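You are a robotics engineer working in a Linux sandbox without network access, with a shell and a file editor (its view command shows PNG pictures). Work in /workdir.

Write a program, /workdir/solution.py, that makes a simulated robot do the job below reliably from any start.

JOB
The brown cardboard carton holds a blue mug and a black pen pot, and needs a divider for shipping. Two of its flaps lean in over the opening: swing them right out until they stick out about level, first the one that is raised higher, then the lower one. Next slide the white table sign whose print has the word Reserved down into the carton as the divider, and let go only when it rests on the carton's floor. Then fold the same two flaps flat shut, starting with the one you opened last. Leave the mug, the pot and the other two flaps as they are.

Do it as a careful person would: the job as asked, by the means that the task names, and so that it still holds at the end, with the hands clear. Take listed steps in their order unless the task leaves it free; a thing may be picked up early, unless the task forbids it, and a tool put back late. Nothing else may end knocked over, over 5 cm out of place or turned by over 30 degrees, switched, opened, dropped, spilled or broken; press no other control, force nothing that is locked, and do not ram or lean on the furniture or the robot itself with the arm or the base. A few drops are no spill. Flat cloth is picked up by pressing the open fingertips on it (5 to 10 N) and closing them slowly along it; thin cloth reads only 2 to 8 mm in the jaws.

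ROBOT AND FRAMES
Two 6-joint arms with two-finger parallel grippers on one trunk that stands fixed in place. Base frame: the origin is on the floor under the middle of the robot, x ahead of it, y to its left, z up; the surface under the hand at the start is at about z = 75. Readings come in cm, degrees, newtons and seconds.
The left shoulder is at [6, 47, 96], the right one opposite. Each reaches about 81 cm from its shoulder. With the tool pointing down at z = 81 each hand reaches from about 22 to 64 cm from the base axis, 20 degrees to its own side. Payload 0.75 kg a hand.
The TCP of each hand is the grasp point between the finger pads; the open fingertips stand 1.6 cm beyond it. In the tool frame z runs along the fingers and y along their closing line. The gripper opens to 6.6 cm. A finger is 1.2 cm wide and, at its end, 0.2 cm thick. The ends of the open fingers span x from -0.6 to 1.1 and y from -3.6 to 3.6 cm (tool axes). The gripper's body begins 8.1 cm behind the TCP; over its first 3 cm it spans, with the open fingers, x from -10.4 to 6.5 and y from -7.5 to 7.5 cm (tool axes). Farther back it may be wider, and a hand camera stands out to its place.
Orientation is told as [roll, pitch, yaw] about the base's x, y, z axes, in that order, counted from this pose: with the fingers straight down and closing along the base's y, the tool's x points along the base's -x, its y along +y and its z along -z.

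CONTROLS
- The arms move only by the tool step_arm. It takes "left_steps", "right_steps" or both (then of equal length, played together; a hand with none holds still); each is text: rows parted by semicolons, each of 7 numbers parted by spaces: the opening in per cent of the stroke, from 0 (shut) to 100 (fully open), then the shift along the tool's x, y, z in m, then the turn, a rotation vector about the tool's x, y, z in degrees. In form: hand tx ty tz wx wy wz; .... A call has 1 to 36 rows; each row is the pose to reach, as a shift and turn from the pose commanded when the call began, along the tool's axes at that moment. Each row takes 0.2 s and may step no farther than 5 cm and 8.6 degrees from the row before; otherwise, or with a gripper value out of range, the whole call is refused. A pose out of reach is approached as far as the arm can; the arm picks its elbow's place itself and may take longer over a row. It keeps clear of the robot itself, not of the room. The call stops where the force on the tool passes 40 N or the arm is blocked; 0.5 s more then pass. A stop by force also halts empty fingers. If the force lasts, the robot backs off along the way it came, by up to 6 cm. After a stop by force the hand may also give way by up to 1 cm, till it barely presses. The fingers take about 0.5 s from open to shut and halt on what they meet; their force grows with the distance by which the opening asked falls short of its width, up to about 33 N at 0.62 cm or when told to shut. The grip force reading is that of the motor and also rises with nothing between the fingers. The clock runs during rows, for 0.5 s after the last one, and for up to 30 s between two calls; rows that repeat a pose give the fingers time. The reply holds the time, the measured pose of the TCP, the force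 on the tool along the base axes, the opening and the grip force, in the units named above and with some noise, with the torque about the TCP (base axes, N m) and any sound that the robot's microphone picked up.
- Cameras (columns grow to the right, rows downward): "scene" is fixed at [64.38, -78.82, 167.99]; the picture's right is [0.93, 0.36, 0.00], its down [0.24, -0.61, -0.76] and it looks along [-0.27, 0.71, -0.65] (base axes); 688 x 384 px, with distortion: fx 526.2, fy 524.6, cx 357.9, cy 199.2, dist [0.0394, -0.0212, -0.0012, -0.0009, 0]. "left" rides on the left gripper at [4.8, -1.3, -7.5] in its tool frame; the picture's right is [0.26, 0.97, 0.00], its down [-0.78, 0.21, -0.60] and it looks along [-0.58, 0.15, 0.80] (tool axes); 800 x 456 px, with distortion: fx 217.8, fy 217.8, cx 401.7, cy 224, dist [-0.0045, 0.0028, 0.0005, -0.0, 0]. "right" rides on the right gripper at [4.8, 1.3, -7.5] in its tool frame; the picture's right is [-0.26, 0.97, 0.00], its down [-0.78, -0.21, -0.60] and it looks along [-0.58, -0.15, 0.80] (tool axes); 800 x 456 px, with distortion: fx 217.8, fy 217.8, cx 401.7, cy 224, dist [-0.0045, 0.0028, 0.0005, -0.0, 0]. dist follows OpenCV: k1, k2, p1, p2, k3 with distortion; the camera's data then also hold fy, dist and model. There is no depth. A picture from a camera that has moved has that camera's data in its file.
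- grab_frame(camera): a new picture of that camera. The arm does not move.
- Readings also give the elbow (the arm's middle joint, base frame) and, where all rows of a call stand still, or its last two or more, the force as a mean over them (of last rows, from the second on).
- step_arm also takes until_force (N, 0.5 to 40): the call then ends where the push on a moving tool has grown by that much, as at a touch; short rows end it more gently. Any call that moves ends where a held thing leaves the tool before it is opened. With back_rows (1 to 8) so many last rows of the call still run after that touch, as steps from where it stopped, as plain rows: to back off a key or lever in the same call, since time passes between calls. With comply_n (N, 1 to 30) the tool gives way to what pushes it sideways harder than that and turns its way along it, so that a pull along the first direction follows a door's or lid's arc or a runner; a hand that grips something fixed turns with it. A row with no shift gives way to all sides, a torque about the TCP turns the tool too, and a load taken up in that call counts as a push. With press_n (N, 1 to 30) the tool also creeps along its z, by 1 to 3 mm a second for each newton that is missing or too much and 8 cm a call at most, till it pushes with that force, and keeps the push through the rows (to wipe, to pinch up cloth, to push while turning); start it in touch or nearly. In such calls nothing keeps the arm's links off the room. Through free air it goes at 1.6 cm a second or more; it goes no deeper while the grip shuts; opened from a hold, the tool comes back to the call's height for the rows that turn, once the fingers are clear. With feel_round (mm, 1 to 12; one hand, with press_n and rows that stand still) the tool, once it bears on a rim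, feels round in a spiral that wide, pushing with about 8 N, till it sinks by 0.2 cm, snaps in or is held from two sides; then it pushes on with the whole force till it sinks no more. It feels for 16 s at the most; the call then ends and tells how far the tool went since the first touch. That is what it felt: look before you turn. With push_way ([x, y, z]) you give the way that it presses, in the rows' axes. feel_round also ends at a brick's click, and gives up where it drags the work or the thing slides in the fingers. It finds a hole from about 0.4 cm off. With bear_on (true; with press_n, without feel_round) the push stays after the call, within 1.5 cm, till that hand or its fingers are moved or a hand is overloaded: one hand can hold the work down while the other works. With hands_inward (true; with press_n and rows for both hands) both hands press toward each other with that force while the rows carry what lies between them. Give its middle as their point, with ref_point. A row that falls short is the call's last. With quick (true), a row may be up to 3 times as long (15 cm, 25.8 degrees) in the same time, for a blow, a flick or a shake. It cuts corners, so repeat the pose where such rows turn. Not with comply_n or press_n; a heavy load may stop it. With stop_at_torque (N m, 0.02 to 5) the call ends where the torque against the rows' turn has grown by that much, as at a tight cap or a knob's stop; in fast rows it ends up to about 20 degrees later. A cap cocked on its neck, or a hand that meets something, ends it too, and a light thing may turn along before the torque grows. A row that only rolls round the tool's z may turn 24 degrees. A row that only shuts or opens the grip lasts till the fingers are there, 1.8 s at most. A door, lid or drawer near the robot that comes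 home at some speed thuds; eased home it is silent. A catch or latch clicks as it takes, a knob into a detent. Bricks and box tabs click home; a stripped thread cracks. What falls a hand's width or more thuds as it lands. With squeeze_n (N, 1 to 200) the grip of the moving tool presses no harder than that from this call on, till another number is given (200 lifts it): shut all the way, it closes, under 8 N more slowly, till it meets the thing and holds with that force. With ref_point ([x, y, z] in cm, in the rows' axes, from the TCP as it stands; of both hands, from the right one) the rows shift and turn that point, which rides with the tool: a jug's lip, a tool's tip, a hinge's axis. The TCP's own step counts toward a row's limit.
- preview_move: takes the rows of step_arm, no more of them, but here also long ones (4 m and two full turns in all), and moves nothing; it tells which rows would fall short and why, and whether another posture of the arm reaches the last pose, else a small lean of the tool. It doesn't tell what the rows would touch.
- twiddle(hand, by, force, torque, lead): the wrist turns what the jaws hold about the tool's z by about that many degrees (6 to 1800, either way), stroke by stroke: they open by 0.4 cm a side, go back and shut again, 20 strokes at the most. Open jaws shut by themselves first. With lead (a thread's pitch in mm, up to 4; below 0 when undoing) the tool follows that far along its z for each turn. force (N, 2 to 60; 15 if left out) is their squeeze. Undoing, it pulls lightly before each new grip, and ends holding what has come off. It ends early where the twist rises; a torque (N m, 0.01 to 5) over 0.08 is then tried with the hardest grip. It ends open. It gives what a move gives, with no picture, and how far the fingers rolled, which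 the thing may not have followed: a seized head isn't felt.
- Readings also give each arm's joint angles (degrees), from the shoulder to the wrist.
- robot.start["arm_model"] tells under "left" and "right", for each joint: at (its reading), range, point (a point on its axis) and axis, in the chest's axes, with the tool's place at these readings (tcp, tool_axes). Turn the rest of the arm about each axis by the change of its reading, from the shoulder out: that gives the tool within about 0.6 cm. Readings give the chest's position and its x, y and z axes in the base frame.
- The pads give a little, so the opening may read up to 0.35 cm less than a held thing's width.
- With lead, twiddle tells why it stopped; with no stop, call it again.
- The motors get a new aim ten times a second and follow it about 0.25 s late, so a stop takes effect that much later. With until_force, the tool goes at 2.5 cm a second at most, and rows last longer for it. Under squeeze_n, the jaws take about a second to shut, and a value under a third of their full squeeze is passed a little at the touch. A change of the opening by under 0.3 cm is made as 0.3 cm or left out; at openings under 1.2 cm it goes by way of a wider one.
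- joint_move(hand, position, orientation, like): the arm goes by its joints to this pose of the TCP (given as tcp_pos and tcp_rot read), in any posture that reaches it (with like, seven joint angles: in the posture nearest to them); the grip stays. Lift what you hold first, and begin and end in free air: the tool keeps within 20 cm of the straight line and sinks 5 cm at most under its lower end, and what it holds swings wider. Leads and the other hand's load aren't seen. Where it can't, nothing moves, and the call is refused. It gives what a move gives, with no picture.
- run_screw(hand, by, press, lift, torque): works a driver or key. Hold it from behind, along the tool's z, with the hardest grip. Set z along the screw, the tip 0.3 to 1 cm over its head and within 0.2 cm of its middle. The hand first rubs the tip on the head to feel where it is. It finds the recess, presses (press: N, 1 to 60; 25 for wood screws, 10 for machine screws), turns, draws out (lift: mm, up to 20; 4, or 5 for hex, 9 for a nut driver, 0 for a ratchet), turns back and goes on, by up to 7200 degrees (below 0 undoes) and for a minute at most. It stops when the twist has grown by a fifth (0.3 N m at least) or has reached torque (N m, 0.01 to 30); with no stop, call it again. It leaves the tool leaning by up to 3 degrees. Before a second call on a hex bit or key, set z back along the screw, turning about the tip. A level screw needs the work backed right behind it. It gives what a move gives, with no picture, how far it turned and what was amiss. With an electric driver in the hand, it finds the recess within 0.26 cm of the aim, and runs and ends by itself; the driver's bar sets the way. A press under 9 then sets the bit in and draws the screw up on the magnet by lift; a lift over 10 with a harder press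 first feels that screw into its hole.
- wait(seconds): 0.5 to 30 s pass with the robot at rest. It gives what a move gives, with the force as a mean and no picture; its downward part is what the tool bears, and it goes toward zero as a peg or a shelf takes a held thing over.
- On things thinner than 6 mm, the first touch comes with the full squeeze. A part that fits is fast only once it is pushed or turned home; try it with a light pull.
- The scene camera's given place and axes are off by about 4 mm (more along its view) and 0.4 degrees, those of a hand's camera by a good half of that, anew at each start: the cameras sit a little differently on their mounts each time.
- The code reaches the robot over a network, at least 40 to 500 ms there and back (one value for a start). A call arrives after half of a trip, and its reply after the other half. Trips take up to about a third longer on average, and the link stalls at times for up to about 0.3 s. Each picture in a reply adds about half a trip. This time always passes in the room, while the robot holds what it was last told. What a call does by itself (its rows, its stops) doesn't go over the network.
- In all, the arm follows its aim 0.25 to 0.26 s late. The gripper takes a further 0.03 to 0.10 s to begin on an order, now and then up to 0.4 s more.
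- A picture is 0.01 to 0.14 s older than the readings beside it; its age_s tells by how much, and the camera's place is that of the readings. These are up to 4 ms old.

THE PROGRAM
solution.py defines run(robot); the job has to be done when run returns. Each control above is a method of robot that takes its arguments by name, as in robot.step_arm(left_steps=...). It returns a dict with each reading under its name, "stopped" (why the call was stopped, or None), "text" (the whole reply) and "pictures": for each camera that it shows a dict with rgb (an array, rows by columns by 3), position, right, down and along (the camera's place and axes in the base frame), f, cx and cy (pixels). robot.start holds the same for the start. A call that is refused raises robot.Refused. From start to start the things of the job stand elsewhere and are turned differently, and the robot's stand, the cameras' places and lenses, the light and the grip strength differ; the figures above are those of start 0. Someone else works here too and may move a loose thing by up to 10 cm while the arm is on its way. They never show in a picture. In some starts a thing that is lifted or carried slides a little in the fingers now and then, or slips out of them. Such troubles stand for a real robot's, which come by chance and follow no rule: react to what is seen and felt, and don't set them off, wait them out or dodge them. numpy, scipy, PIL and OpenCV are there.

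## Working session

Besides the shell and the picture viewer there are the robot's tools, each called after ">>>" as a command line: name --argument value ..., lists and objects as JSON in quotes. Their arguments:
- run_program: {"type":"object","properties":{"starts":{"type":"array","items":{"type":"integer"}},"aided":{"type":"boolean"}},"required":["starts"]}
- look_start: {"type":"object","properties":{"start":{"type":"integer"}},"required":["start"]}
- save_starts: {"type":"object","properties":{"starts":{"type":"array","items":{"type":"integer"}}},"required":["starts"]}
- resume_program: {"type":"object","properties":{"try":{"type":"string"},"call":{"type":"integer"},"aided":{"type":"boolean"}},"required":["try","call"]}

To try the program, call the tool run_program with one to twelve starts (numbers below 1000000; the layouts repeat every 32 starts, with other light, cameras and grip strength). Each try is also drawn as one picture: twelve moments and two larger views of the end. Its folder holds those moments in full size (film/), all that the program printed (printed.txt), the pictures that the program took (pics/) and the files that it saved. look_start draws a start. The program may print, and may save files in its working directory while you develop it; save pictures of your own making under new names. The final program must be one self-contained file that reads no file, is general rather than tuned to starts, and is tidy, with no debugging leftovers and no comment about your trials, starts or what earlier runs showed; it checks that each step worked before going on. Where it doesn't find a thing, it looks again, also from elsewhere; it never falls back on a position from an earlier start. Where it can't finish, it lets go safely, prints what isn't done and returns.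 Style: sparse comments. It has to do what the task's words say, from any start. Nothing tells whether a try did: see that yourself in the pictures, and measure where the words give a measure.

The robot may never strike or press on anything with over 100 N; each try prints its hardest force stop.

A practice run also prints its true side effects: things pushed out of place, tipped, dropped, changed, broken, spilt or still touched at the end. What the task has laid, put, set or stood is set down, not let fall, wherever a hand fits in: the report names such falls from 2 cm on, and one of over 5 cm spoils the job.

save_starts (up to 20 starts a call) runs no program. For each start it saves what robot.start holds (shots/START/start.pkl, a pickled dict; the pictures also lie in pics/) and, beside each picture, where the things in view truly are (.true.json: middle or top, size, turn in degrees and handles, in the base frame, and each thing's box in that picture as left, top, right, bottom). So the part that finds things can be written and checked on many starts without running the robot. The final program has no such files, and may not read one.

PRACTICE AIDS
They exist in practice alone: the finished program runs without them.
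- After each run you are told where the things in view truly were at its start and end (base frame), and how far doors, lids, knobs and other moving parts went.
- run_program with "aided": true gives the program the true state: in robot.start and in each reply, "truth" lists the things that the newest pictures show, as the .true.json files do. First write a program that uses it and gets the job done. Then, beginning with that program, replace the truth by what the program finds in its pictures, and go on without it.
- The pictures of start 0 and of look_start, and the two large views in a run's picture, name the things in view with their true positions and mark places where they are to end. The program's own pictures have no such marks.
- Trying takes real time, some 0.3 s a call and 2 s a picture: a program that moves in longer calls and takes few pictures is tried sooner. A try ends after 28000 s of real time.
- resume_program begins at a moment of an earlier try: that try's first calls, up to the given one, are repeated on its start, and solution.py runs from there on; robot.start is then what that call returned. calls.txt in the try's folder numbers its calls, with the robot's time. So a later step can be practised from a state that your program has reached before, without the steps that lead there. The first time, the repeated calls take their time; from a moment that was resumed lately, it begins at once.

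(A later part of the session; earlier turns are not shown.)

```bash
cd /workdir && cat dev/p3_plan.py
```

```text
# ---------------------------------------------------------------- planning

def crowding(gap, wanted=3.5):
    return 0.4 * lack(gap, wanted) ** 2 + 15 * lack(gap, 1.3)


def leaning(arm, at, lean, sway, roll):
    """Tool attitudes at these places, counted from straight down as seen from the shoulder."""
    heading = np.degrees(np.arctan2(at[..., 1] - arm.shoulder[1], at[..., 0] - arm.shoulder[0]))
    return spin(2, heading) @ spin(1, -lean) @ spin(0, sway) @ spin(1, 180) @ spin(2, roll)


def plan_stroke(arm, finger, carton, i, goal, room, seed=0):
    """Joint path along which the hand swings flap i to the goal angle, and its cost.

    Finger 0 pushes with the shut hand, 1 or -1 with that finger of the open hand. The fingertip stays
    well inside the flap's edges; where, and how the tool leans, varies smoothly over the swing.
    The first and last poses stand off from the flap.
    """
    half, length = Carton.FLAPS[i][3:]
    begin = carton.angles[i]
    way = np.sign(goal - begin)
    shape, solids = arm.shape(Arm.OPEN * abs(finger)), carton.solids(without=i) + room
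    slab = [block([-0.15, -half, 0], [0.15, half, length])]
    tip = np.array([0.2, finger * Arm.OPEN / 2, 1.6])
    ridges = np.array([[x, y, -6.1] for x in (-2.8, 2.6) for y in ((0.4 * finger, 2.6 * finger) if finger else (-2.6, 2.6))])
    pushing = np.r_[[finger >= 0] * 6, [finger <= 0] * 6, [False] * (len(shape) - 3)]

    def poses(X, steps):
        t = np.linspace(0, 1, steps)[:, None]
        flap = carton.flap(i, begin + t[:, 0] * (goal - begin))
        knots = np.hstack([(1 - t) ** 2, 2 * t * (1 - t), t ** 2]) @ X.reshape(-1, 3, 5)
        along, radius, lean, sway, roll = np.moveaxis(knots, -1, 0)
        at = (flap @ shift(0, along, radius))[..., :3, 3]
        T = leaning(arm, at, lean, sway, roll)
        x, y, z = np.moveaxis(ridges @ np.swapaxes(T[..., :3, :3], -1, -2) @ flap[:, :3, :3], -1, 0)

        def overlap(grown):
            side = (half + grown - np.sign(y) * along[..., None]) / (np.abs(y) + 1e-6)
            end = (length + grown - radius[..., None]) / np.maximum(z, 1e-6)
            return np.maximum(way * x * np.minimum(np.minimum(side, end), 1), 0).max(-1)

        T[..., :3, 3] = at - T[..., :3, :3] @ tip - way * (overlap(0) + 0.15)[..., None] * flap[:, :3, 0]
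        order = np.r_[0, :steps, steps - 1]
        T, flap = T[:, order], flap[order]
        for end in (0, -1):
            T[:, end, :3, 3] -= way * 2.2 * flap[end, :3, 0]
        return T, flap, radius, (overlap(0.5) - overlap(-1.5)) / 2

    def cost(X):
        T, flap, radius, slope = poses(X, 4 + int(abs(goal - begin) / 18))
        q, spare = arm.solve(T)
        middles, radii = arm.balls(q, shape)
        others = (distance(middles, solids) - radii).min(-1)
        own = distance(carry(inv(flap), middles), slab) - radii
        each = arm.strain(q, spare) + crowding(others) + crowding(own[..., ~pushing].min(-1), 2.6)
        touch = 2 * lack(0.3, slope) ** 2 + 20 * lack(1.3, slope) + 0.04 * lack(radius, 10) ** 2
        return (each.mean(-1) + each.max(-1) + touch.mean(-1) + touch.max(-1) + 0.1 * lack(radius[:, -1], 10) ** 2
                + lack(own[:, 0, pushing].min(-1), 1.8) ** 2 + 2e-4 * (np.diff(q, axis=1) ** 2).sum((1, 2)))

    lo, hi = [-half + 2.5, 5, -45, -90, -180], [half - 2.5, length - 2.5, 100, 90, 180]
    steady = np.tile(np.random.default_rng(seed).uniform(lo, hi, (1500, 5)), 3)
    best, least = minimise(cost, lo * 3, hi * 3, 80, 70, steady, seed)
    return arm.solve(poses(best[None], 25)[0][0])[0], least


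def plan_swing(arms, carton, i, goal, room):
    """The longest good stroke toward the goal: arm, finger, joint path and the angle it ends at."""
    begin, found = carton.angles[i], []
    parts = max(1, min(6, round(abs(goal - begin) / 25)))
    for share in np.arange(parts, 0, -1) / parts:
        end = begin + share * (goal - begin)
        middle = carton.flap(i, (begin + end) / 2)[:3, 3]
        for finger in (0, 1, -1):
            for arm in sorted(arms, key=lambda arm: np.linalg.norm(middle - arm.shoulder)):
                if np.linalg.norm(middle - arm.shoulder) > 88:
                    continue
                path, cost = plan_stroke(arm, finger, carton, i, end, room)
                found.append((cost + 0.3 * abs(finger) + 3 * (1 - share) + (share < 1), arm, finger, path, end))
                best = min(found, key=lambda option: option[0])
                if best[0] < 1.2 + 3 * (1 - share) + (share < 1):
                    return best
    if not found:
        raise Trouble('the flap is out of reach')
    return best


def plan_push(arm, carton, move, turn, i, room):
    """Joint path along which the shut hand slides the carton along one of its axes, and its cost.

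    The hand pushes on the wall under flap i or, where that flap leans toward it, squarely on its free edge.
    It pushes as far off the middle as turns the carton by the given angle.
    """
    way, far = carton.pose[:3, :2] @ move / np.hypot(*move), np.hypot(*move)
    shape, fingers, others = arm.shape(), 2 * len(Arm.FINGER), carton.solids()
    ahead = carton.flap(i, 0)[:3, 0] @ way > 0
    by_edge = ahead and carton.angles[i] < -20
    if by_edge:
        frame = carton.flap(i) @ shift(z=Carton.FLAPS[i][4]) @ spin(1, 90) @ spin(2, 180)
        pushed = others.pop(i)
    else:
        frame = carton.flap(i, 0) @ spin(2, 180 * ahead)
        pushed = block([0.15, -Carton.HALF_X, 0], [-10, Carton.HALF_X, -Carton.HEIGHT], frame)
        del others[4 + i]
    travel = np.r_[-2.0, np.linspace(0, far, 5), far - 2.0]
    middle = (inv(frame) @ carton.pose @ shift(*Carton.BALANCE))[:3, 3]
    gain = np.degrees(np.expm1(-middle[0] * far / Carton.GYRATION ** 2) / -middle[0])
    aim = middle[1] + np.clip(turn / gain, -2.5, 2.5)

    def poses(X):
        at = (frame @ shift(*X[:, :3].T))[:, :3, 3]
        T = leaning(arm, at, *X[:, 3:].T)
        T[:, :3, 3] = at - 1.6 * T[:, :3, 2]
        return shift(*np.outer(way, travel)) @ T[:, None]

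    def cost(X):
        T = poses(X)
        q, spare = arm.solve(T)
        middles, radii = arm.balls(q, shape)
        own, rest = distance(middles[:, 1], [pushed]) - radii, distance(middles[:, :2], others).min(1) - radii
        total = (arm.strain(q, spare) + crowding((distance(middles, room) - radii).min(-1), 2.5)).max(-1)
        if by_edge:
            x, _, z = np.moveaxis(Arm.RIDGES @ np.swapaxes(T[:, 1, :3, :3], 1, 2) @ frame[:3, :3], -1, 0)
            total += (np.degrees(np.arctan2(x, z)).min(-1) / 8) ** 2 + ((carton.angles[i] + 62) / 5) ** 2 + 1
        return (total + 30 * np.abs(own[:, :fingers].min(-1)) + crowding(rest[:, :fingers].min(-1) + 0.5, 2.5)
                + crowding(np.minimum(own, rest)[:, fingers:].min(-1)) + ((X[:, 1] - aim) * (gain + 1) / 4) ** 2
                + 0.2 * (X[:, 2] + 4.5) ** 2)

    lo, hi = [-2, -11.5, -9, -45, -90, -180], [6, 11.5, -2.0, 100, 90, 180]
    best, least = minimise(cost, lo, hi, 120, 120, np.random.default_rng(0).uniform(lo, hi, (5000, 6)))
    return arm.solve(poses(best[None])[0])[0], least


def plan_slide(arms, carton, move, turn, room):
    """The best push for that move: its joint path, its cost and the arm."""
    return min(((*plan_push(arm, carton, move, turn, i, room), arm) for arm in arms for i in ((2,) if move[0] else (0, 1))),
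               key=lambda plan: plan[1])


def tightness(points, shifts, room, spare=0.0, most=99.0):
    """For each shift, a cost for the points' coming near the furniture; a gap of most is always enough."""
    gaps = distance(points.reshape(-1, 3) + shifts[:, None], room).min(1)
    return 10 * lack(gaps, min(most, 0.8 + spare)) + 0.7 * lack(gaps, min(most, 2.0 + spare))


def slide_costs(carton, starts, ends, room):
    """Costs of sliding the carton from each start to each end, which count from its place in its own axes."""
    points = carton.outside()
    now, far = distance(points, room).min(), np.hypot(*(ends - starts).T)
    near = [tightness(points, (starts + part * (ends - starts)) @ carton.pose[:3, :2].T, room, 0, now) for part in (0.33, 0.67, 1)]
    return (2.0 + 0.1 * far + np.max(near, 0)) * (far > 0)


def room_needed(arms, carton, flaps, room, spare):
    """The least move after which those flaps swing freely and can be lifted from level.

    It goes along the carton's y and then along its x; the first flap may be set ajar to let a hand in.
    """
    moves = grid((0, 25, 0.75), (-15, 15.1, 0.75))
    ajar = carton.with_flap(flaps[0], max(Carton.AJAR, carton.angles[flaps[0]]))
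    cost = slide_costs(carton, 0 * moves, moves * [0, 1], room) + slide_costs(ajar, moves * [0, 1], moves, room)
    for k, weight in zip(flaps, (1.5, 1.0)):
        swept = carton.flap_points(k, np.linspace(0, max(Carton.OPEN + 5, carton.angles[k]), 12))
        cost += weight * tightness(swept, moves @ carton.pose[:3, :2].T, room, spare)
    found, opened = [], carton.with_flap(0, Carton.OPEN + 3).with_flap(1, Carton.OPEN + 3)
    while len(found) < 8 and (not found or min(found)[0] > cost.min()):
        move = moves[cost.argmin()]
        efforts = [plan_swing(arms, opened.slid(move), k, 65, room)[0] - 4 * (not move.any()) for k in flaps]
        if move[1]:
            efforts.append(min(plan_slide(arms, start, move * [0, 1], 0, room)[1] for start in (carton, ajar)))
        if move[0]:
            efforts.append(plan_slide(arms, ajar.slid(move * [0, 1]), move * [1, 0], 0, room)[1])
        found.append((cost.min() + lack(6, np.array(efforts)).sum(), *move))
        cost[np.hypot(*((moves - move) / [6, 2.5]).T) < 1] = np.inf
    return np.array(min(found)[1:])


def ways_home(carton, home, room):
    """The moves along the carton's x and y that bring it nearer to that place, the x move first."""
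    for axis in np.eye(2):
        moves = np.outer(np.arange(-25, 25.1, 0.5), axis)
        left = np.abs(((home[:2] - carton.state[:2]) @ carton.pose[:2, :2] - moves) @ axis)
        best = moves[np.argmin(left + slide_costs(carton, 0 * moves, moves, room))]
        if best.any():
            yield best


def plan_transit(arm, a, b, shape, solids, seed=0):
    """Joint path from a to b that keeps clear of the solids, and the clearance along it."""
    t = (1 - np.cos(np.linspace(0, np.pi, 32)))[:, None] / 2
    bulge = np.hstack([6.75 * t * (1 - t) ** 2, 6.75 * t * t * (1 - t), np.sqrt(t) * (1 - t) ** 4, np.sqrt(1 - t) * t ** 4])
    lo, hi = np.minimum(arm.lo, np.minimum(a, b)), np.maximum(arm.hi, np.maximum(a, b))

    def paths(X):
        return np.clip(a + t * (b - a) + bulge @ X.reshape(-1, 4, 6), lo, hi)

    def cost(X):
        q = paths(X)
        middles, radii = arm.balls(q, shape)
        gap = (distance(middles, solids) - radii).min(-1)
        steps = np.linalg.norm(np.diff(middles[:, :, 0], axis=1), axis=-1)
        near = crowding(gap[:, 1:-1] - 0.15 * steps[:, 1:], 5.0) + 0.5 * lack(arm.stretch(q[:, 1:-1]), 13) ** 2
        return near.mean(-1) + 0.3 * near.max(-1) + 0.01 * steps.sum(-1) + 2e-4 * (np.diff(q, axis=1) ** 2).sum((1, 2))

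    span = np.tile([40, 50, 50, 50, 50, 40], 4)
    rng = np.random.default_rng(seed)
    seeds = np.vstack([np.zeros(24), rng.uniform(-1, 1, (200, 24)) * span * rng.uniform(0, 0.7, (200, 1))])
    best, _ = minimise(cost, -span, span, 50, 45, seeds, seed)
    path = paths(best[None])[0]
    return path, arm.clearance(path, shape, solids)


def plan_look(arm, points, far, normal, slant, faces, solids, earlier=(), seed=0):
    """Joints from which the hand's camera sees the points past its fingers, and a cost.

    The camera should be about that far away, within a range of angles from a surface's normal,
    and apart from its earlier places.
    """
    shape, middle = arm.shape(), points.mean(0)

    def cost(q):
        T = arm.tool(q)
        camera = T @ arm.mount
        eye = camera[:, :3, 3]
        x, y, z = np.moveaxis(carry(inv(camera), points), -1, 0)
        x, y = x / np.maximum(z, 1), y / np.maximum(z, 1)
        out = np.minimum(4 * (lack(1.3, np.abs(x)) + lack(y, -0.9) + lack(-0.3, y)), 1) + 0.1 * np.abs(y + 0.6)
        out = np.maximum(np.minimum(out, 2), ~in_sight(points, eye[:, None], faces))
        away = np.linalg.norm(eye - middle, axis=1)
        angle = np.degrees(np.arccos(np.abs((eye - middle) @ normal) / away))
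        total = (5 * out.mean(1) + 3 * np.log(away / far) ** 2 + ((angle - np.clip(angle, *slant)) / 22) ** 2
                 + arm.strain(q, arm.solve(T)[1] - 2) + crowding(arm.clearance(q, shape, solids), 7.0)
                 + 2e-5 * ((q - arm.goal) ** 2).sum(1))
        return total + sum(1.5 * lack(np.linalg.norm(eye - place, axis=1) / far, 0.6) for place in earlier)

    lo, hi = np.maximum(arm.lo, [-70, -80, 0, -95, 25, -180]), np.minimum(arm.hi, [100, 90, 180, 95, 180, 180])
    return minimise(cost, lo, hi, 60, 50, np.random.default_rng(seed).uniform(lo, hi, (3000, 6)), seed)


def pose_cost(arm, T, shape, solids):
    q, spare = arm.solve(T)
    return arm.strain(q, spare) + crowding(arm.clearance(q, shape, solids), 3.0)


def hand_gap(A, a, B, b):
    """Least gap between two sets of balls carried by the poses A and B."""
    between = carry(A, a[:, :3])[..., :, None, :] - carry(B, b[:, :3])[..., None, :, :]
    return (np.linalg.norm(between, axis=-1) - a[:, 3, None] - b[:, 3]).min((-1, -2))


def places(carton, count):
    """Poses for the sign between the mug and the pot, with a cost for being off the ideal."""
    rng = np.random.default_rng(0)
    off = rng.uniform(-1, 1, (count, 4)) * np.linspace(0, 1, count)[:, None] ** 0.5 * [1.5, 2.0, 20, 9]
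    off = np.vstack([off, off])
    T = (carton.pose @ shift(off[:, 0], off[:, 1], Carton.FLOOR + Sign.FOOT * np.sin(np.radians(np.abs(off[:, 3]))))
         @ spin(2, off[:, 2] + np.repeat([90, -90], count)) @ spin(0, off[:, 3]))
    gap = (distance(carry(T, Sign.BALLS[:, :3]), carton.solids()) - Sign.BALLS[:, 3]).min(-1)
    return T, ((off / [1.2, 1.5, 9, 3.5]) ** 2).sum(-1) + 2 * lack(gap, 2.6) ** 2


def place_costs(arm, grips, carton, room, count):
    """For each grip, the best place for the sign and its cost."""
    T, off = places(carton, count)
    tools = T @ grips[:, None]
    cost = off + sum(arm.strain(*arm.solve(shift(0, 0, up) @ tools)) for up in (-0.5, 3))
    cost[grips[:, 2, 2] > -0.3] += 500
    good = cost < cost.min(1, keepdims=True) + 12
    good &= cost < cost.min() + 60
    cost[~good] = 1e3
    q = arm.solve(tools[good])[0]
    cost[good] += crowding(arm.clearance(q, arm.shape(2.0), carton.solids() + room), 3.0)
    return T[cost.argmin(1)], cost.min(1)


def way_out(sign, carton):
    """The short level shift after which the sign can be lifted past the flaps."""
    heading, far = np.meshgrid(np.radians(np.arange(0, 360, 15)), np.arange(0, 22, 1.5))
    moves = np.stack([far * np.cos(heading), far * np.sin(heading), 0 * far], -1).reshape(-1, 1, 1, 3)
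    points, solids = carry(sign, Sign.BALLS[:, :3]), carton.solids()
    sliding = distance(points + moves * np.linspace(0, 1, 6)[:, None, None], solids).min(-1)
    rising = distance(points + moves + UP * np.arange(0, 16, 2)[:, None, None], solids).min((1, 2))
    cost = 0.1 * far.ravel() + lack(rising, 3.0) ** 2 + 3 * lack(sliding.min(1), min(sliding[0, 0], 2.0))
    return shift(*moves[cost.argmin(), 0, 0])


def all_grips():
    """Grips on the sign's top edge and on the long edges of its foot, and what speaks against each."""
    along, depth, slant, turned = grid((-8, 9, 2), (2.0, 3.3, 1.2), (-50, 51, 10), (0, 2)).T
    grips = [Sign.grip(along, depth, slant, turned)]
    cost = [(along / 6) ** 2 + (slant / 45) ** 2 + 0.3 * (3.2 - depth)]
    along, side, slant, turned = grid((-6, 7, 3), (-1, 2, 2), (-45, 46, 15), (0, 2)).T
    grips.append(Sign.foot_grip(along, side, slant, turned))
    cost.append(3 + (along / 4) ** 2 + (slant / 30) ** 2)
    grips, cost = np.vstack(grips), np.concatenate(cost)
    gap = (distance(carry(grips, Arm.BODY[:, :3]), Sign.solids(np.eye(4))) - Arm.BODY[:, 3]).min(-1)
    return grips[gap > 0.8], (cost + 2 * lack(gap, 1.8) ** 2)[gap > 0.8]


def pick_costs(arm, grips, sign, carton, room):
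    out, solids = way_out(sign, carton), carton.solids() + room
    tools, shape = sign @ grips, arm.shape(Sign.opening(sign))
    return (pose_cost(arm, tools, shape, solids) + pose_cost(arm, tools @ shift(0, 0, -6), shape, solids)
            + arm.strain(*arm.solve(shift(0, 0, 3) @ out @ tools)))


def passing_costs(arm, grip, grips):
    """The cost of a handover from one grip to each of the others."""
    return 4 + crowding(hand_gap(grip, arm.shape(), grips, arm.shape(Arm.OPEN)), 4.0)


def onward_costs(arms, carton, room):
    """For each arm and grip, the cost of getting the sign into the carton, with up to two handovers."""
    grips, own = all_grips()
    passing = np.array([passing_costs(arms[0], grip, grips) for grip in grips])
    cost = own + [place_costs(arm, grips, carton, room, 120)[1] for arm in arms]
    for _ in range(2):
        cost = np.minimum(cost, own + (passing + cost[::-1, None]).min(-1))
    return cost


def plan_aside(arm, held, near, cartons, room):
    """A free place on the desk near that point where the hand can set the sign down."""
    rng = np.random.default_rng(0)
    T = on_desk(rng.uniform([25, -60, -180], [70, 70, 180], (6000, 3))) @ Sign.RESTS[rng.integers(3, size=6000)]
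    solids = [solid for carton in cartons for solid in carton.solids()]
    gap = distance(carry(T, Sign.BALLS[:, :3]), solids + room[:-1]).min(-1)
    cost = sum(pose_cost(arm, shift(z=up) @ T @ inv(held), arm.shape(3.5), solids + room) for up in (0, 5))
    return T[np.argmin(cost + lack(gap, 6.0) ** 2 + 0.1 * np.linalg.norm(T[:, :2, 3] - near[:2], axis=1) + 9 * (T[:, 2, 2] < 0))]


def plan_handover(giver, held, taker, grip, solids, desk):
    """Pose of the sign at which both hands reach their grips, and its cost."""
    holding, opened = giver.shape(0, held), taker.shape(Arm.OPEN)

    def pose(X):
        return shift(*X[:, :3].T) @ spin(2, X[:, 3]) @ spin(1, X[:, 4]) @ spin(0, X[:, 5])

    def cost(X):
        T = pose(X)
        total = 2 * np.log1p((X[:, 4:] / [35, 17]) ** 2).sum(-1) + 0.03 * (X[:, 2] - TABLE)
        total += 0.02 * lack(carry(T, Sign.BALLS[:, :3])[..., 0].min(-1), desk.pose[0, 3] - Desk.HALF + 5) ** 2
        clouds = []
        for arm, tool, shape in ((giver, T @ inv(held), holding), (taker, T @ grip, opened),
                                 (taker, T @ grip @ shift(0, 0, -7), opened)):
            q, spare = arm.solve(tool)
            middles, radii = arm.balls(q, shape)
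            total += arm.strain(q, spare - 2) + crowding((distance(middles, solids) - radii).min(-1), 5.0)
            clouds.append((middles[:, -9:], radii[-9:]))
        (a, ra), (b, rb) = clouds[:2]
        return total + crowding((np.linalg.norm(a[:, :, None] - b[:, None], axis=-1) - ra[:, None] - rb).min((1, 2)), 6)

    roll = 30 if min(-grip[2, 2], -held[2, 2]) > 0.3 else 120
    lo, hi = [22, -35, TABLE + 4, -200, -40, -roll], [65, 35, 125, 200, 40, roll]
    best, least = minimise(cost, lo, hi, 100, 50, np.random.default_rng(0).uniform(lo, hi, (50 * roll, 6)))
    return pose(best[None])[0], least
```

```bash
cd /workdir && cat dev/p4_see.py
```

```text
# ---------------------------------------------------------------- seeing

def camera_pose(picture):
    T = shift(*picture['position'])
    T[:3, :3] = Rotation.from_matrix(np.transpose([picture[key] for key in ('right', 'down', 'along')])).as_matrix()
    return T


class View:
    """An undistorted picture, its camera's pose, and how far that pose may be off."""
    WAYS = 12

    def __init__(self, picture, doubt, pose=None):
        self.pose = camera_pose(picture) if pose is None else pose
        self.doubt = np.repeat(doubt, 3)
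        self.focal = np.array([picture['f'], picture.get('fy', picture['f'])])
        self.middle = np.array([picture['cx'], picture['cy']])
        K = np.array([[self.focal[0], 0, self.middle[0]], [0, self.focal[1], self.middle[1]], [0, 0, 1]])
        self.size = picture['rgb'].shape[1::-1]
        maps = cv2.initUndistortRectifyMap(K, np.array(picture.get('dist', np.zeros(5))), None, K, self.size, cv2.CV_32FC1)
        self.rgb = cv2.remap(picture['rgb'], *maps, cv2.INTER_LINEAR, borderMode=cv2.BORDER_REPLICATE)
        red, green, blue = cv2.split(self.rgb.astype(np.float32) + 10)
        self.light = cv2.GaussianBlur(np.log((red + green + blue) / 3), (0, 0), 0.7)
        self.warmth = np.log(cv2.GaussianBlur(red, (0, 0), 1.1) / cv2.GaussianBlur(blue, (0, 0), 1.1))
        self.tone = np.dstack([self.light, self.warmth])
        red, green, blue = (np.log(cv2.GaussianBlur(c, (0, 0), 0.9) + 15) for c in (red, green, blue))
        ridge = cv2.morphologyEx(blue + 0.9 * red - 1.9 * green, cv2.MORPH_TOPHAT, np.ones((25, 25), np.uint8))
        self.purple = np.clip((ridge - 0.035) / 0.11, 0, 1) * np.clip((self.light - 3.1) / 0.5, 0, 1)
        self.free = np.zeros(self.light.shape, np.uint8)
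        self.free[3:-3, 3:-3] = 1
        self.fitted = self._edges = None

    def hide(self, middles, radii):
        """Leave out the parts of the picture that these balls cover."""
        u, v = np.meshgrid(*(np.arange(1.5, n, 4) for n in self.size))
        rays = np.dstack([(np.dstack([u, v]) - self.middle) / self.focal, np.ones_like(u)])
        local = carry(inv(self.pose), middles)
        far = np.linalg.norm(local, axis=1)
        outside = far > radii + 1.5
        cosines = rays @ (local / far[:, None])[outside].T / np.linalg.norm(rays, axis=2, keepdims=True)
        covered = (cosines > np.sqrt(1 - (radii / far)[outside] ** 2)).any(2)
        self.free[cv2.resize(covered.astype(np.uint8), self.size, interpolation=cv2.INTER_NEAREST) > 0] = 0

    def pixels(self, points, pose=None):
        local = carry(inv(self.pose if pose is None else pose).astype(points.dtype), points)
        depth = np.maximum(local[..., 2:], 0.01)
        return np.clip(local[..., :2] / depth * self.focal + self.middle, -2000, 3000), depth[..., 0]

    def nearest(self, at):
        """Row and column indices, clipped to the picture."""
        return tuple(np.clip(at[..., k] + 0.5, 0, self.size[k] - 1).astype(np.int32) for k in (1, 0))

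    def sample(self, image, at):
        flat = at.reshape(-1, at.shape[-2], 2).astype(np.float32)
        return cv2.remap(image, flat, None, cv2.INTER_LINEAR, borderMode=cv2.BORDER_REPLICATE).reshape(at.shape[:-1] + image.shape[2:])

    def edges(self):
        """For each direction, how much more than by chance a straight edge runs near each pixel."""
        if self._edges is None:
            dx, dy = (cv2.Sobel(self.tone, cv2.CV_32F, *order) / 8 for order in ((1, 0), (0, 1)))
            layers = []
            for way in np.arange(self.WAYS) * np.pi / self.WAYS:
                c, s = np.cos(way), np.sin(way)
                run, across = (cv2.line(np.zeros((13, 13), np.float32), (round(6 - n * a), round(6 - n * b)),
                                        (round(6 + n * a), round(6 + n * b)), 1.0) for n, a, b in ((6, c, s), (3, -s, c)))
                step = np.abs(cv2.filter2D(c * dy - s * dx, -1, run / run.sum()))
                step -= 2 * np.abs(cv2.filter2D(c * dx + s * dy, -1, run / run.sum()))
                step = np.maximum(step.max(-1), 0) ** 2
                strength = cv2.dilate(step / (step + 0.012 ** 2), across.astype(np.uint8))
                strength = cv2.GaussianBlur(strength, (0, 0), 1.5)
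                layers.append((strength - 0.15 - 0.5 * cv2.blur(strength, (31, 31))) * self.free)
            self._edges = np.array(layers)
        return self._edges


def in_sight(points, eye, faces):
    """Which points no face hides from the eye; each face is flat along its own x."""
    clear = np.ones(np.broadcast_shapes(points.shape, eye.shape)[:-1], bool)
    for T, half, _ in faces:
        p, e = (np.moveaxis(v.astype(np.float32) @ T[:3, :3].T + T[:3, 3], -1, 0) for v in (points, eye))
        t = p[0] / (p[0] - e[0] + 1e-6)
        clear &= ((np.abs(p[0]) < 0.4) | (t < 0) | (t > 1)
                  | (np.abs(p[1] + t * (e[1] - p[1])) > half[1]) | (np.abs(p[2] + t * (e[2] - p[2])) > half[2]))
    return clear


def dots(lines, count):
    """Points spread along lines, and a second point a little farther along for each."""
    t = ((np.arange(count) + 0.5) / count)[:, None]
    a, b = lines[:, :1], lines[:, 1:]
    return (a + t * (b - a)).reshape(-1, 3), (a + (t + 0.01) * (b - a)).reshape(-1, 3)


def edge_score(view, poses, lines, faces, count=6):
    """How well the picture shows the lines of a thing at each of the poses."""
    points, ahead = dots(lines, count)
    cameras = (inv(poses) @ view.pose).astype(np.float32)
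    at, depth = view.pixels(points.astype(np.float32), cameras)
    run = view.pixels(ahead.astype(np.float32), cameras)[0] - at
    way = np.round(np.arctan2(run[..., 1], run[..., 0]) * View.WAYS / np.pi).astype(np.int32) % View.WAYS
    length = np.minimum(np.hypot(run[..., 0], run[..., 1]) * 100, 160) / count
    seen = in_sight(points, cameras[..., None, :3, 3], faces)
    return (view.edges()[(way,) + view.nearest(at)] * length * seen).sum(-1)


def fit(outline, state, doubt, views, reaches=(9, 6, 4, 3, 2), count=10):
    """Bring a thing's lines onto the edges in the pictures by changing its state and the cameras' poses.

    Returns the state, its remaining doubt, the cameras' poses and the share of the lines that was found.
    """
    n = len(state)
    scale = np.concatenate([doubt] + [view.doubt for view in views])
    x = np.zeros(len(scale))

    def now(x):
        v = x * scale
        return state + v[:n], [view.pose @ twist(v[n + 6 * k:n + 6 * k + 6]) for k, view in enumerate(views)]

    for reach in np.repeat(reaches, 2):
        current, cameras = now(x)
        lines, darker, faces = outline(current)
        points, ahead = dots(lines, count)
        darker = points + np.repeat(darker, count, 0)
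        nudged = np.array([dots(outline(current + 0.01 * step)[0], count)[0] for step in np.diag(doubt)])
        rows, errors, weights, shares = [], [], [], []
        for k, (view, camera) in enumerate(zip(views, cameras)):
            at, depth = view.pixels(points, camera)
            run = view.pixels(ahead, camera)[0] - at
            length = np.linalg.norm(run, axis=1) + 1e-9
            run /= length[:, None]
            normal = run[:, ::-1] * [-1, 1]
            seen = in_sight(points, camera[:3, 3], faces) & (view.free[view.nearest(at)] > 0) & (depth > 3)
            offsets = np.arange(-reach - 1, reach + 1.1, 0.5)
            grid = (at[:, None, None] + offsets[:, None, None] * normal[:, None, None]
                    + np.arange(-3, 4)[:, None] * run[:, None, None])
            tone = view.sample(view.tone, grid.reshape(len(at), -1, 2)).reshape(grid.shape).mean(2)
            slope = (tone[:, 4:] - tone[:, :-4]) / 2
            offsets = offsets[2:-2]
            strength = np.linalg.norm(slope, axis=-1)
            peak = np.pad((strength[:, 1:-1] >= strength[:, 2:]) & (strength[:, 1:-1] >= strength[:, :-2]), ((0, 0), (1, 1)))
            polarity = ((view.pixels(darker, camera)[0] - at) * normal).sum(1, keepdims=True)
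            peak &= polarity * slope[..., 0] < 1e-9
            merit = peak * strength / (strength + 0.03) * np.exp(-(offsets / reach) ** 2)
            best = merit.argmax(1)
            strength = (strength * peak)[np.arange(len(at)), best] ** 2
            found = strength / (strength + 0.012 ** 2) * seen
            J = np.zeros((len(at), len(x)))
            J[:, :n] = ((view.pixels(nudged, camera)[0] - at) * normal).sum(-1).T / 0.01
            moved = np.array([camera @ twist(0.01 * step) for step in np.diag(view.doubt)])
            J[:, n + 6 * k:n + 6 * k + 6] = ((view.pixels(points, moved)[0] - at) * normal).sum(-1).T / 0.01
            extent = np.minimum(length * 100 / count, 12) / 12
            noise = np.hypot(0.7, 0.15 * view.focal[0] / depth)
            rows.append(J / noise[:, None])
            errors.append(offsets[best] / noise)
            weights.append(found * extent * 0.4)
            shares.append([(found * extent * (np.abs(errors[-1]) < 1.6)).sum(), (seen * extent).sum()])
        J, error, weight = np.vstack(rows), np.concatenate(errors), np.concatenate(weights)
        step = np.zeros(len(x))
        for _ in range(4):
            w = weight / (1 + ((error - J @ step) / (0.4 * reach)) ** 2) ** 2
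            H = J.T @ (J * w[:, None]) + np.eye(len(x))
            step = np.linalg.solve(H, J.T @ (w * error) - x)
        x += step
    current, cameras = now(x)
    return current, np.sqrt(np.diag(np.linalg.inv(H)))[:n] * doubt, cameras, np.array(shares)


def carton_outline(state):
    carton = Carton(*state)
    a, b, h = Carton.HALF_X, Carton.HALF_Y, Carton.HEIGHT
    foot = carry(carton.pose, np.array([[a, -b, 0], [a, b, 0], [-a, b, 0], [-a, -b, 0]]))
    lines = [[p, q] for p, q in zip(foot, np.roll(foot, 1, 0))] + [[p, p + (h - 0.5) * UP] for p in foot]
    for i, (_, _, _, half, length) in enumerate(Carton.FLAPS):
        corners = carry(carton.flap(i), np.array([[0, -half, 0], [0, -half, length], [0, half, length], [0, half, 0]]))
        lines += [[p, q] for p, q in zip(corners, np.roll(corners, 1, 0))]
    return np.array(lines), np.zeros((len(lines), 3)), carton.faces()


def desk_outline(state, faces):
    """The shelf's rim, the screens' borders, the long edges of the top and the seam across it."""
    desk = Desk(*state)
    rim = (spin(2, np.arange(0, 361, 20)) @ shift(Desk.RADIUS, 0, Desk.SHELF))[:, :3, 3]
    lines, darker = [], []
    for a, b in Desk.SCREENS:
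        for end, way in ((a, 1), (b, -1)):
            lines.append([[0, end, Desk.RAIL], [0, end + way * Desk.TAPER, Desk.TOP - 3]])
            lines += [[[0, end + 7 * way, z], [0, (a + b) / 2, z]] for z in (Desk.RAIL, Desk.TOP)]
            darker += [[0, way, 0], UP, -UP]
    lines += list(zip(rim, rim[1:])) + [([x, Desk.SEAM, 0], [x + 30, Desk.SEAM, 0]) for x in range(-60, 60, 30)]
    lines += [([x, y, 0], [x, y + 40, 0]) for x in (-Desk.HALF, Desk.HALF) for y in range(-80, 120, 40)]
    darker += [[0, 0, 0]] * (len(lines) - len(darker))
    return carry(desk.pose, np.array(lines, float)), 0.1 * np.array(darker), desk.faces() + faces


def sign_outline(T, faces):
    """The borders of the sign's card and of its two bands."""
    a, (z0, z1, z2, z3) = Sign.HALF, Sign.BANDS
    lines = [([x, 0, z], [0, 0, z]) for z in Sign.BANDS for x in (-a, a)]
    lines += [([x, 0, low], [x, 0, high]) for x in (-a, a) for low, high in ((z0, 5.6), (5.6, z3))]
    darker = np.outer([1, 1, -1, -1, 1, 1, -1, -1, 0, 0, 0, 0], 0.1 * T[:3, 2])
    return carry(T, np.array(lines, float)), darker, faces


def sign_score(view, poses, faces, slack=0):
    """How much of a pale card between two purple bands the picture shows at each pose."""
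    columns = np.array([-11, -9.4, -7.5, -4, 0, 4, 7.5, 9.4, 11])
    rows = np.array([np.mean(Sign.BANDS[:2]), 3.2, 7.4, np.mean(Sign.BANDS[2:])])
    points = np.stack(np.broadcast_arrays(columns[:, None], 0, rows), -1).reshape(-1, 3)
    at = view.pixels(points.astype(np.float32), (inv(poses) @ view.pose).astype(np.float32))[0]
    at = at.reshape(len(poses), len(columns), len(rows), 2)
    pixel = view.nearest(at)
    purple = cv2.dilate(view.purple, np.ones((2 * slack + 1,) * 2, np.uint8))[pixel]
    along, up = at[:, -1, 1] - at[:, 0, 1], at[:, 4, 3] - at[:, 4, 0]
    tall = np.abs(along[:, 0] * up[:, 1] - along[:, 1] * up[:, 0]) / (np.hypot(*along.T) + 1e-6)
    light = view.light[pixel]
    flaw = view.purple[pixel][..., 1:3].mean(-1) + np.clip(2 * np.abs(light[..., 1] - light[..., 2]) - 0.3, 0, 1)
    flaw += np.clip(3 * (light[..., [0, 3]].min(-1) - light[..., 1:3].min(-1)), 0, 1)
    bands = 0.35 * (purple[..., 0] + purple[..., 3]) + 0.3 * np.minimum(purple[..., 0], purple[..., 3])
    inside = np.maximum(bands - 0.6 * flaw * np.clip((tall - 8) / 12, 0, 1)[:, None], 0) - 0.2
    worth = np.where(np.abs(columns) < Sign.HALF, inside, -view.purple[pixel][..., [0, 3]].mean(-1))
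    worth *= view.free[pixel].all(-1) * np.clip(tall / 20, 0.3, 1)[:, None]
    hopeful = np.flatnonzero((worth.max(1) > 0.1) | (len(poses) < 3000))
    worth[hopeful] *= in_sight(carry(poses[hopeful], points[1::4]), view.pose[:3, 3], faces)
    return worth.sum(1)


def edge_aside(view, T, along):
    """Seen from above, how far beside its place the sign's top edge runs near that point, and how clearly."""
    x = np.clip(along, -6, 6) + np.linspace(-3.5, 3.5, 15)
    X = grid((-3, 3.01, 0.1), (-0.15, 0.16, 0.05))
    y = X[:, :1] + X[:, 1:] * (x - along) + np.array([-0.15, 0, 0.15, -1.3, 1.3])[:, None, None]
    at = view.pixels(carry(T, np.stack(np.broadcast_arrays(x, y, Sign.HEIGHT), -1)))[0]
    pale = view.sample(0.5 * view.light - view.warmth, at)
    clear = np.percentile(pale[:3].mean(0) - pale[3:].max(0), 35, axis=1)
    return X[clear.argmax(), 0], clear.max()


def word_match(view, T, word='Reserved'):
    """How well some part of the sign's line of print matches the word."""
    side = np.sign((view.pose[:3, 3] - T[:3, 3]) @ T[:3, 1])
    x, z = np.meshgrid(np.arange(-10, 10, 0.1) * -side, np.arange(6.9, 3.6, -0.1))
    strip = view.sample(view.light, view.pixels(carry(T, np.dstack([x, 0 * x, z])), view.fitted)[0])
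    font = ImageFont.load_default(80)
    page = Image.new('L', (int(font.getlength(word)) + 24, 88), 255)
    ImageDraw.Draw(page).text((12, 72), word, 0, font, 'ls', stroke_width=1)

    def detail(image):
        image = cv2.GaussianBlur(image, (0, 0), 0.9)
        return image - cv2.blur(image, (15, 1))

    best = -1.0
    for width in np.geomspace(45, 85, 28):
        size = round(width), round(width * page.height / page.width)
        ink = cv2.resize(np.array(page, np.float32), size, interpolation=cv2.INTER_AREA)
        best = max(best, cv2.matchTemplate(detail(strip), detail(ink), cv2.TM_CCOEFF_NORMED).max())
    return best


def scores(score, X):
    return np.concatenate([score(X[k:k + 4000]) for k in range(0, len(X), 4000)])


def share(found):
    return found[:, 0].sum() / (found[:, 1].sum() + 5)


def search_carton(views, places, angles):
    """The place (x, y, yaw) at which the pictures best show a carton with about these flap angles."""
    lines, _, faces = carton_outline([0, 0, 0, *angles])
    return places[scores(lambda X: sum(edge_score(view, on_desk(X) @ shift(z=-TABLE), lines, faces) for view in views),
                         places).argmax()]


def outline_score(view, lines, faces, count=10):
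    """Like edge_score for one pose, but lines that fall together in the picture share their worth."""
    points, ahead = dots(lines, count)
    seen = in_sight(points, view.pose[:3, 3], faces)
    at = view.pixels(points[seen])[0]
    run = view.pixels(ahead[seen])[0] - at
    length, way = np.hypot(*run.T) * 100 / count + 1e-6, np.arctan2(run[:, 1], run[:, 0])
    x, y = np.moveaxis(at[:, None] - at, -1, 0)
    along, across = x * np.cos(way) + y * np.sin(way), x * np.sin(way) - y * np.cos(way)
    together = lack(np.abs(along) / length, 1) * np.exp(-(across / 5) ** 2) * np.cos(way[:, None] - way) ** 12
    edges = view.edges()[(np.round(way * View.WAYS / np.pi).astype(int) % View.WAYS,) + view.nearest(at)]
    return (edges * np.minimum(length, 16) * (1 + 1 / together.sum(1))).sum() / 2


def search_flap(views, carton, i, lo, hi):
    """The carton with flap i at the angle between lo and hi at which the pictures best show it."""
    angles, totals = np.arange(max(lo, -90), hi, 2.0), []
    for angle in angles:
        lines, _, faces = carton_outline(carton.with_flap(i, angle).state)
        totals.append(sum(outline_score(view, lines, faces) for view in views))
    return carton.with_flap(i, angles[np.argmax(totals)])


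def orient_carton(views, carton, turns):
    """Fit the carton with its leaning flaps to the pictures, turned by whichever of the angles fits best.

    The last picture's camera is put where it fits. Returns the carton and what that picture shows of it.
    """
    last, pose, options = views[-1], views[-1].pose, []
    for turn in turns:
        guess, last.pose = Carton(*carton.state[:3] + [0, 0, turn], *(Carton.LEANING if turn else carton.angles)), pose
        if last.hand:
            turn_onto(last, guess)
        for i in (0, 1):
            guess = search_flap(views, guess, i, -85, -5)
        options.append(fit(carton_outline, guess.state, np.array([3, 3, 6, 6, 6, 3, 3.0]), views))
    state, _, cameras, found = max(options, key=lambda option: (option[3] @ [2, -1]).sum())
    last.pose = cameras[-1] if last.hand else pose
    return Carton(*state), found[-1:]


def track_carton(views, carton, flap=None, span=None):
    """The carton as the pictures show it, near where it was; None if they do not show it well."""
    best = None
    for far in (0, 13):
        guess = carton
        if far:
            near = grid((-far, far + 1, 1.5), (-far, far + 1, 1.5), (-32, 33, 4)) + carton.state[:3]
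            guess = Carton(*search_carton(views, near, carton.angles), *carton.angles)
        if flap is not None:
            guess = search_flap(views, guess, flap, *span)
        state, left, _, found = fit(carton_outline, guess.state, np.array([1.5, 1.5, 3, 4, 4, 2, 2.0]), views, (6, 4, 3, 2))
        if best is None or found[:, 0].sum() > 1.1 * best[2][:, 0].sum():
            best = state, left, found
        if share(found) > 0.78:
            break
    state, left, found = best
    if share(found) > 0.65 and found[:, 0].sum() > 40 and (flap is None or left[3 + flap] < 2.5):
        return Carton(*state)


def turn_onto(view, carton):
    """Turn a camera whose aim is off by some degrees till its picture fits the carton."""
    lines, _, faces = carton_outline(carton.state)
    poses = view.pose @ np.array([twist(np.r_[0, 0, 0, turn]) for turn in grid(*[(-10.5, 11, 1.5)] * 2, (-10, 11, 2))])
    view.pose = poses[edge_score(view, view.pose @ inv(poses), lines, faces, 10).argmax()]


def fit_sign(views, T, doubt, faces, rest=np.eye(4)):
    """The sign's pose near T @ rest, the share of its lines that was found and the doubt, in T's axes, that is left."""
    loose = np.flatnonzero(np.asarray(doubt) > 0.5)
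    span = 2.0 * np.asarray(doubt)[loose]

    def poses(X):
        V = np.zeros((len(X), 6))
        V[:, loose] = X
        return T @ shift(*V[:, :3].T) @ spin(2, V[:, 5]) @ spin(1, V[:, 4]) @ spin(0, V[:, 3])

    def cost(X):
        return 0.3 * ((X / span) ** 2).sum(1) - sum(sign_score(view, poses(X) @ rest, faces, 1) for view in views)

    start = poses(minimise(cost, -span, span, 60, 25, 0 * span)[0][None])[0]
    helpful = [view for view in views if sign_score(view, start[None] @ rest, faces, 2)[0] > 0.8]
    if not helpful:
        return T @ rest, 0.0, np.asarray(doubt)
    state, left, cameras, found = fit(lambda v: sign_outline(T @ twist(v) @ rest, faces), untwist(inv(T) @ start),
                                      np.asarray(doubt, float), helpful, (5, 4, 3, 2))
    for view, camera in zip(helpful, cameras):
        view.fitted = camera
    return T @ twist(state) @ rest, share(found), left


def at_rest(T):
    """A place on the desk and the way of resting there that come nearest to the sign's pose T."""
    return on_desk(np.r_[T[:2, 3], np.degrees(np.arctan2(T[1, 0], T[0, 0]))]), Sign.RESTS[np.argmax(Sign.RESTS[:, 2, :3] @ T[2, :3])]


def fit_resting(views, T, faces):
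    place, rest = at_rest(T)
    return fit_sign(views, place, (2.0, 2.0, 0.05, 0.1, 0.1, 6.0), faces, rest)
```

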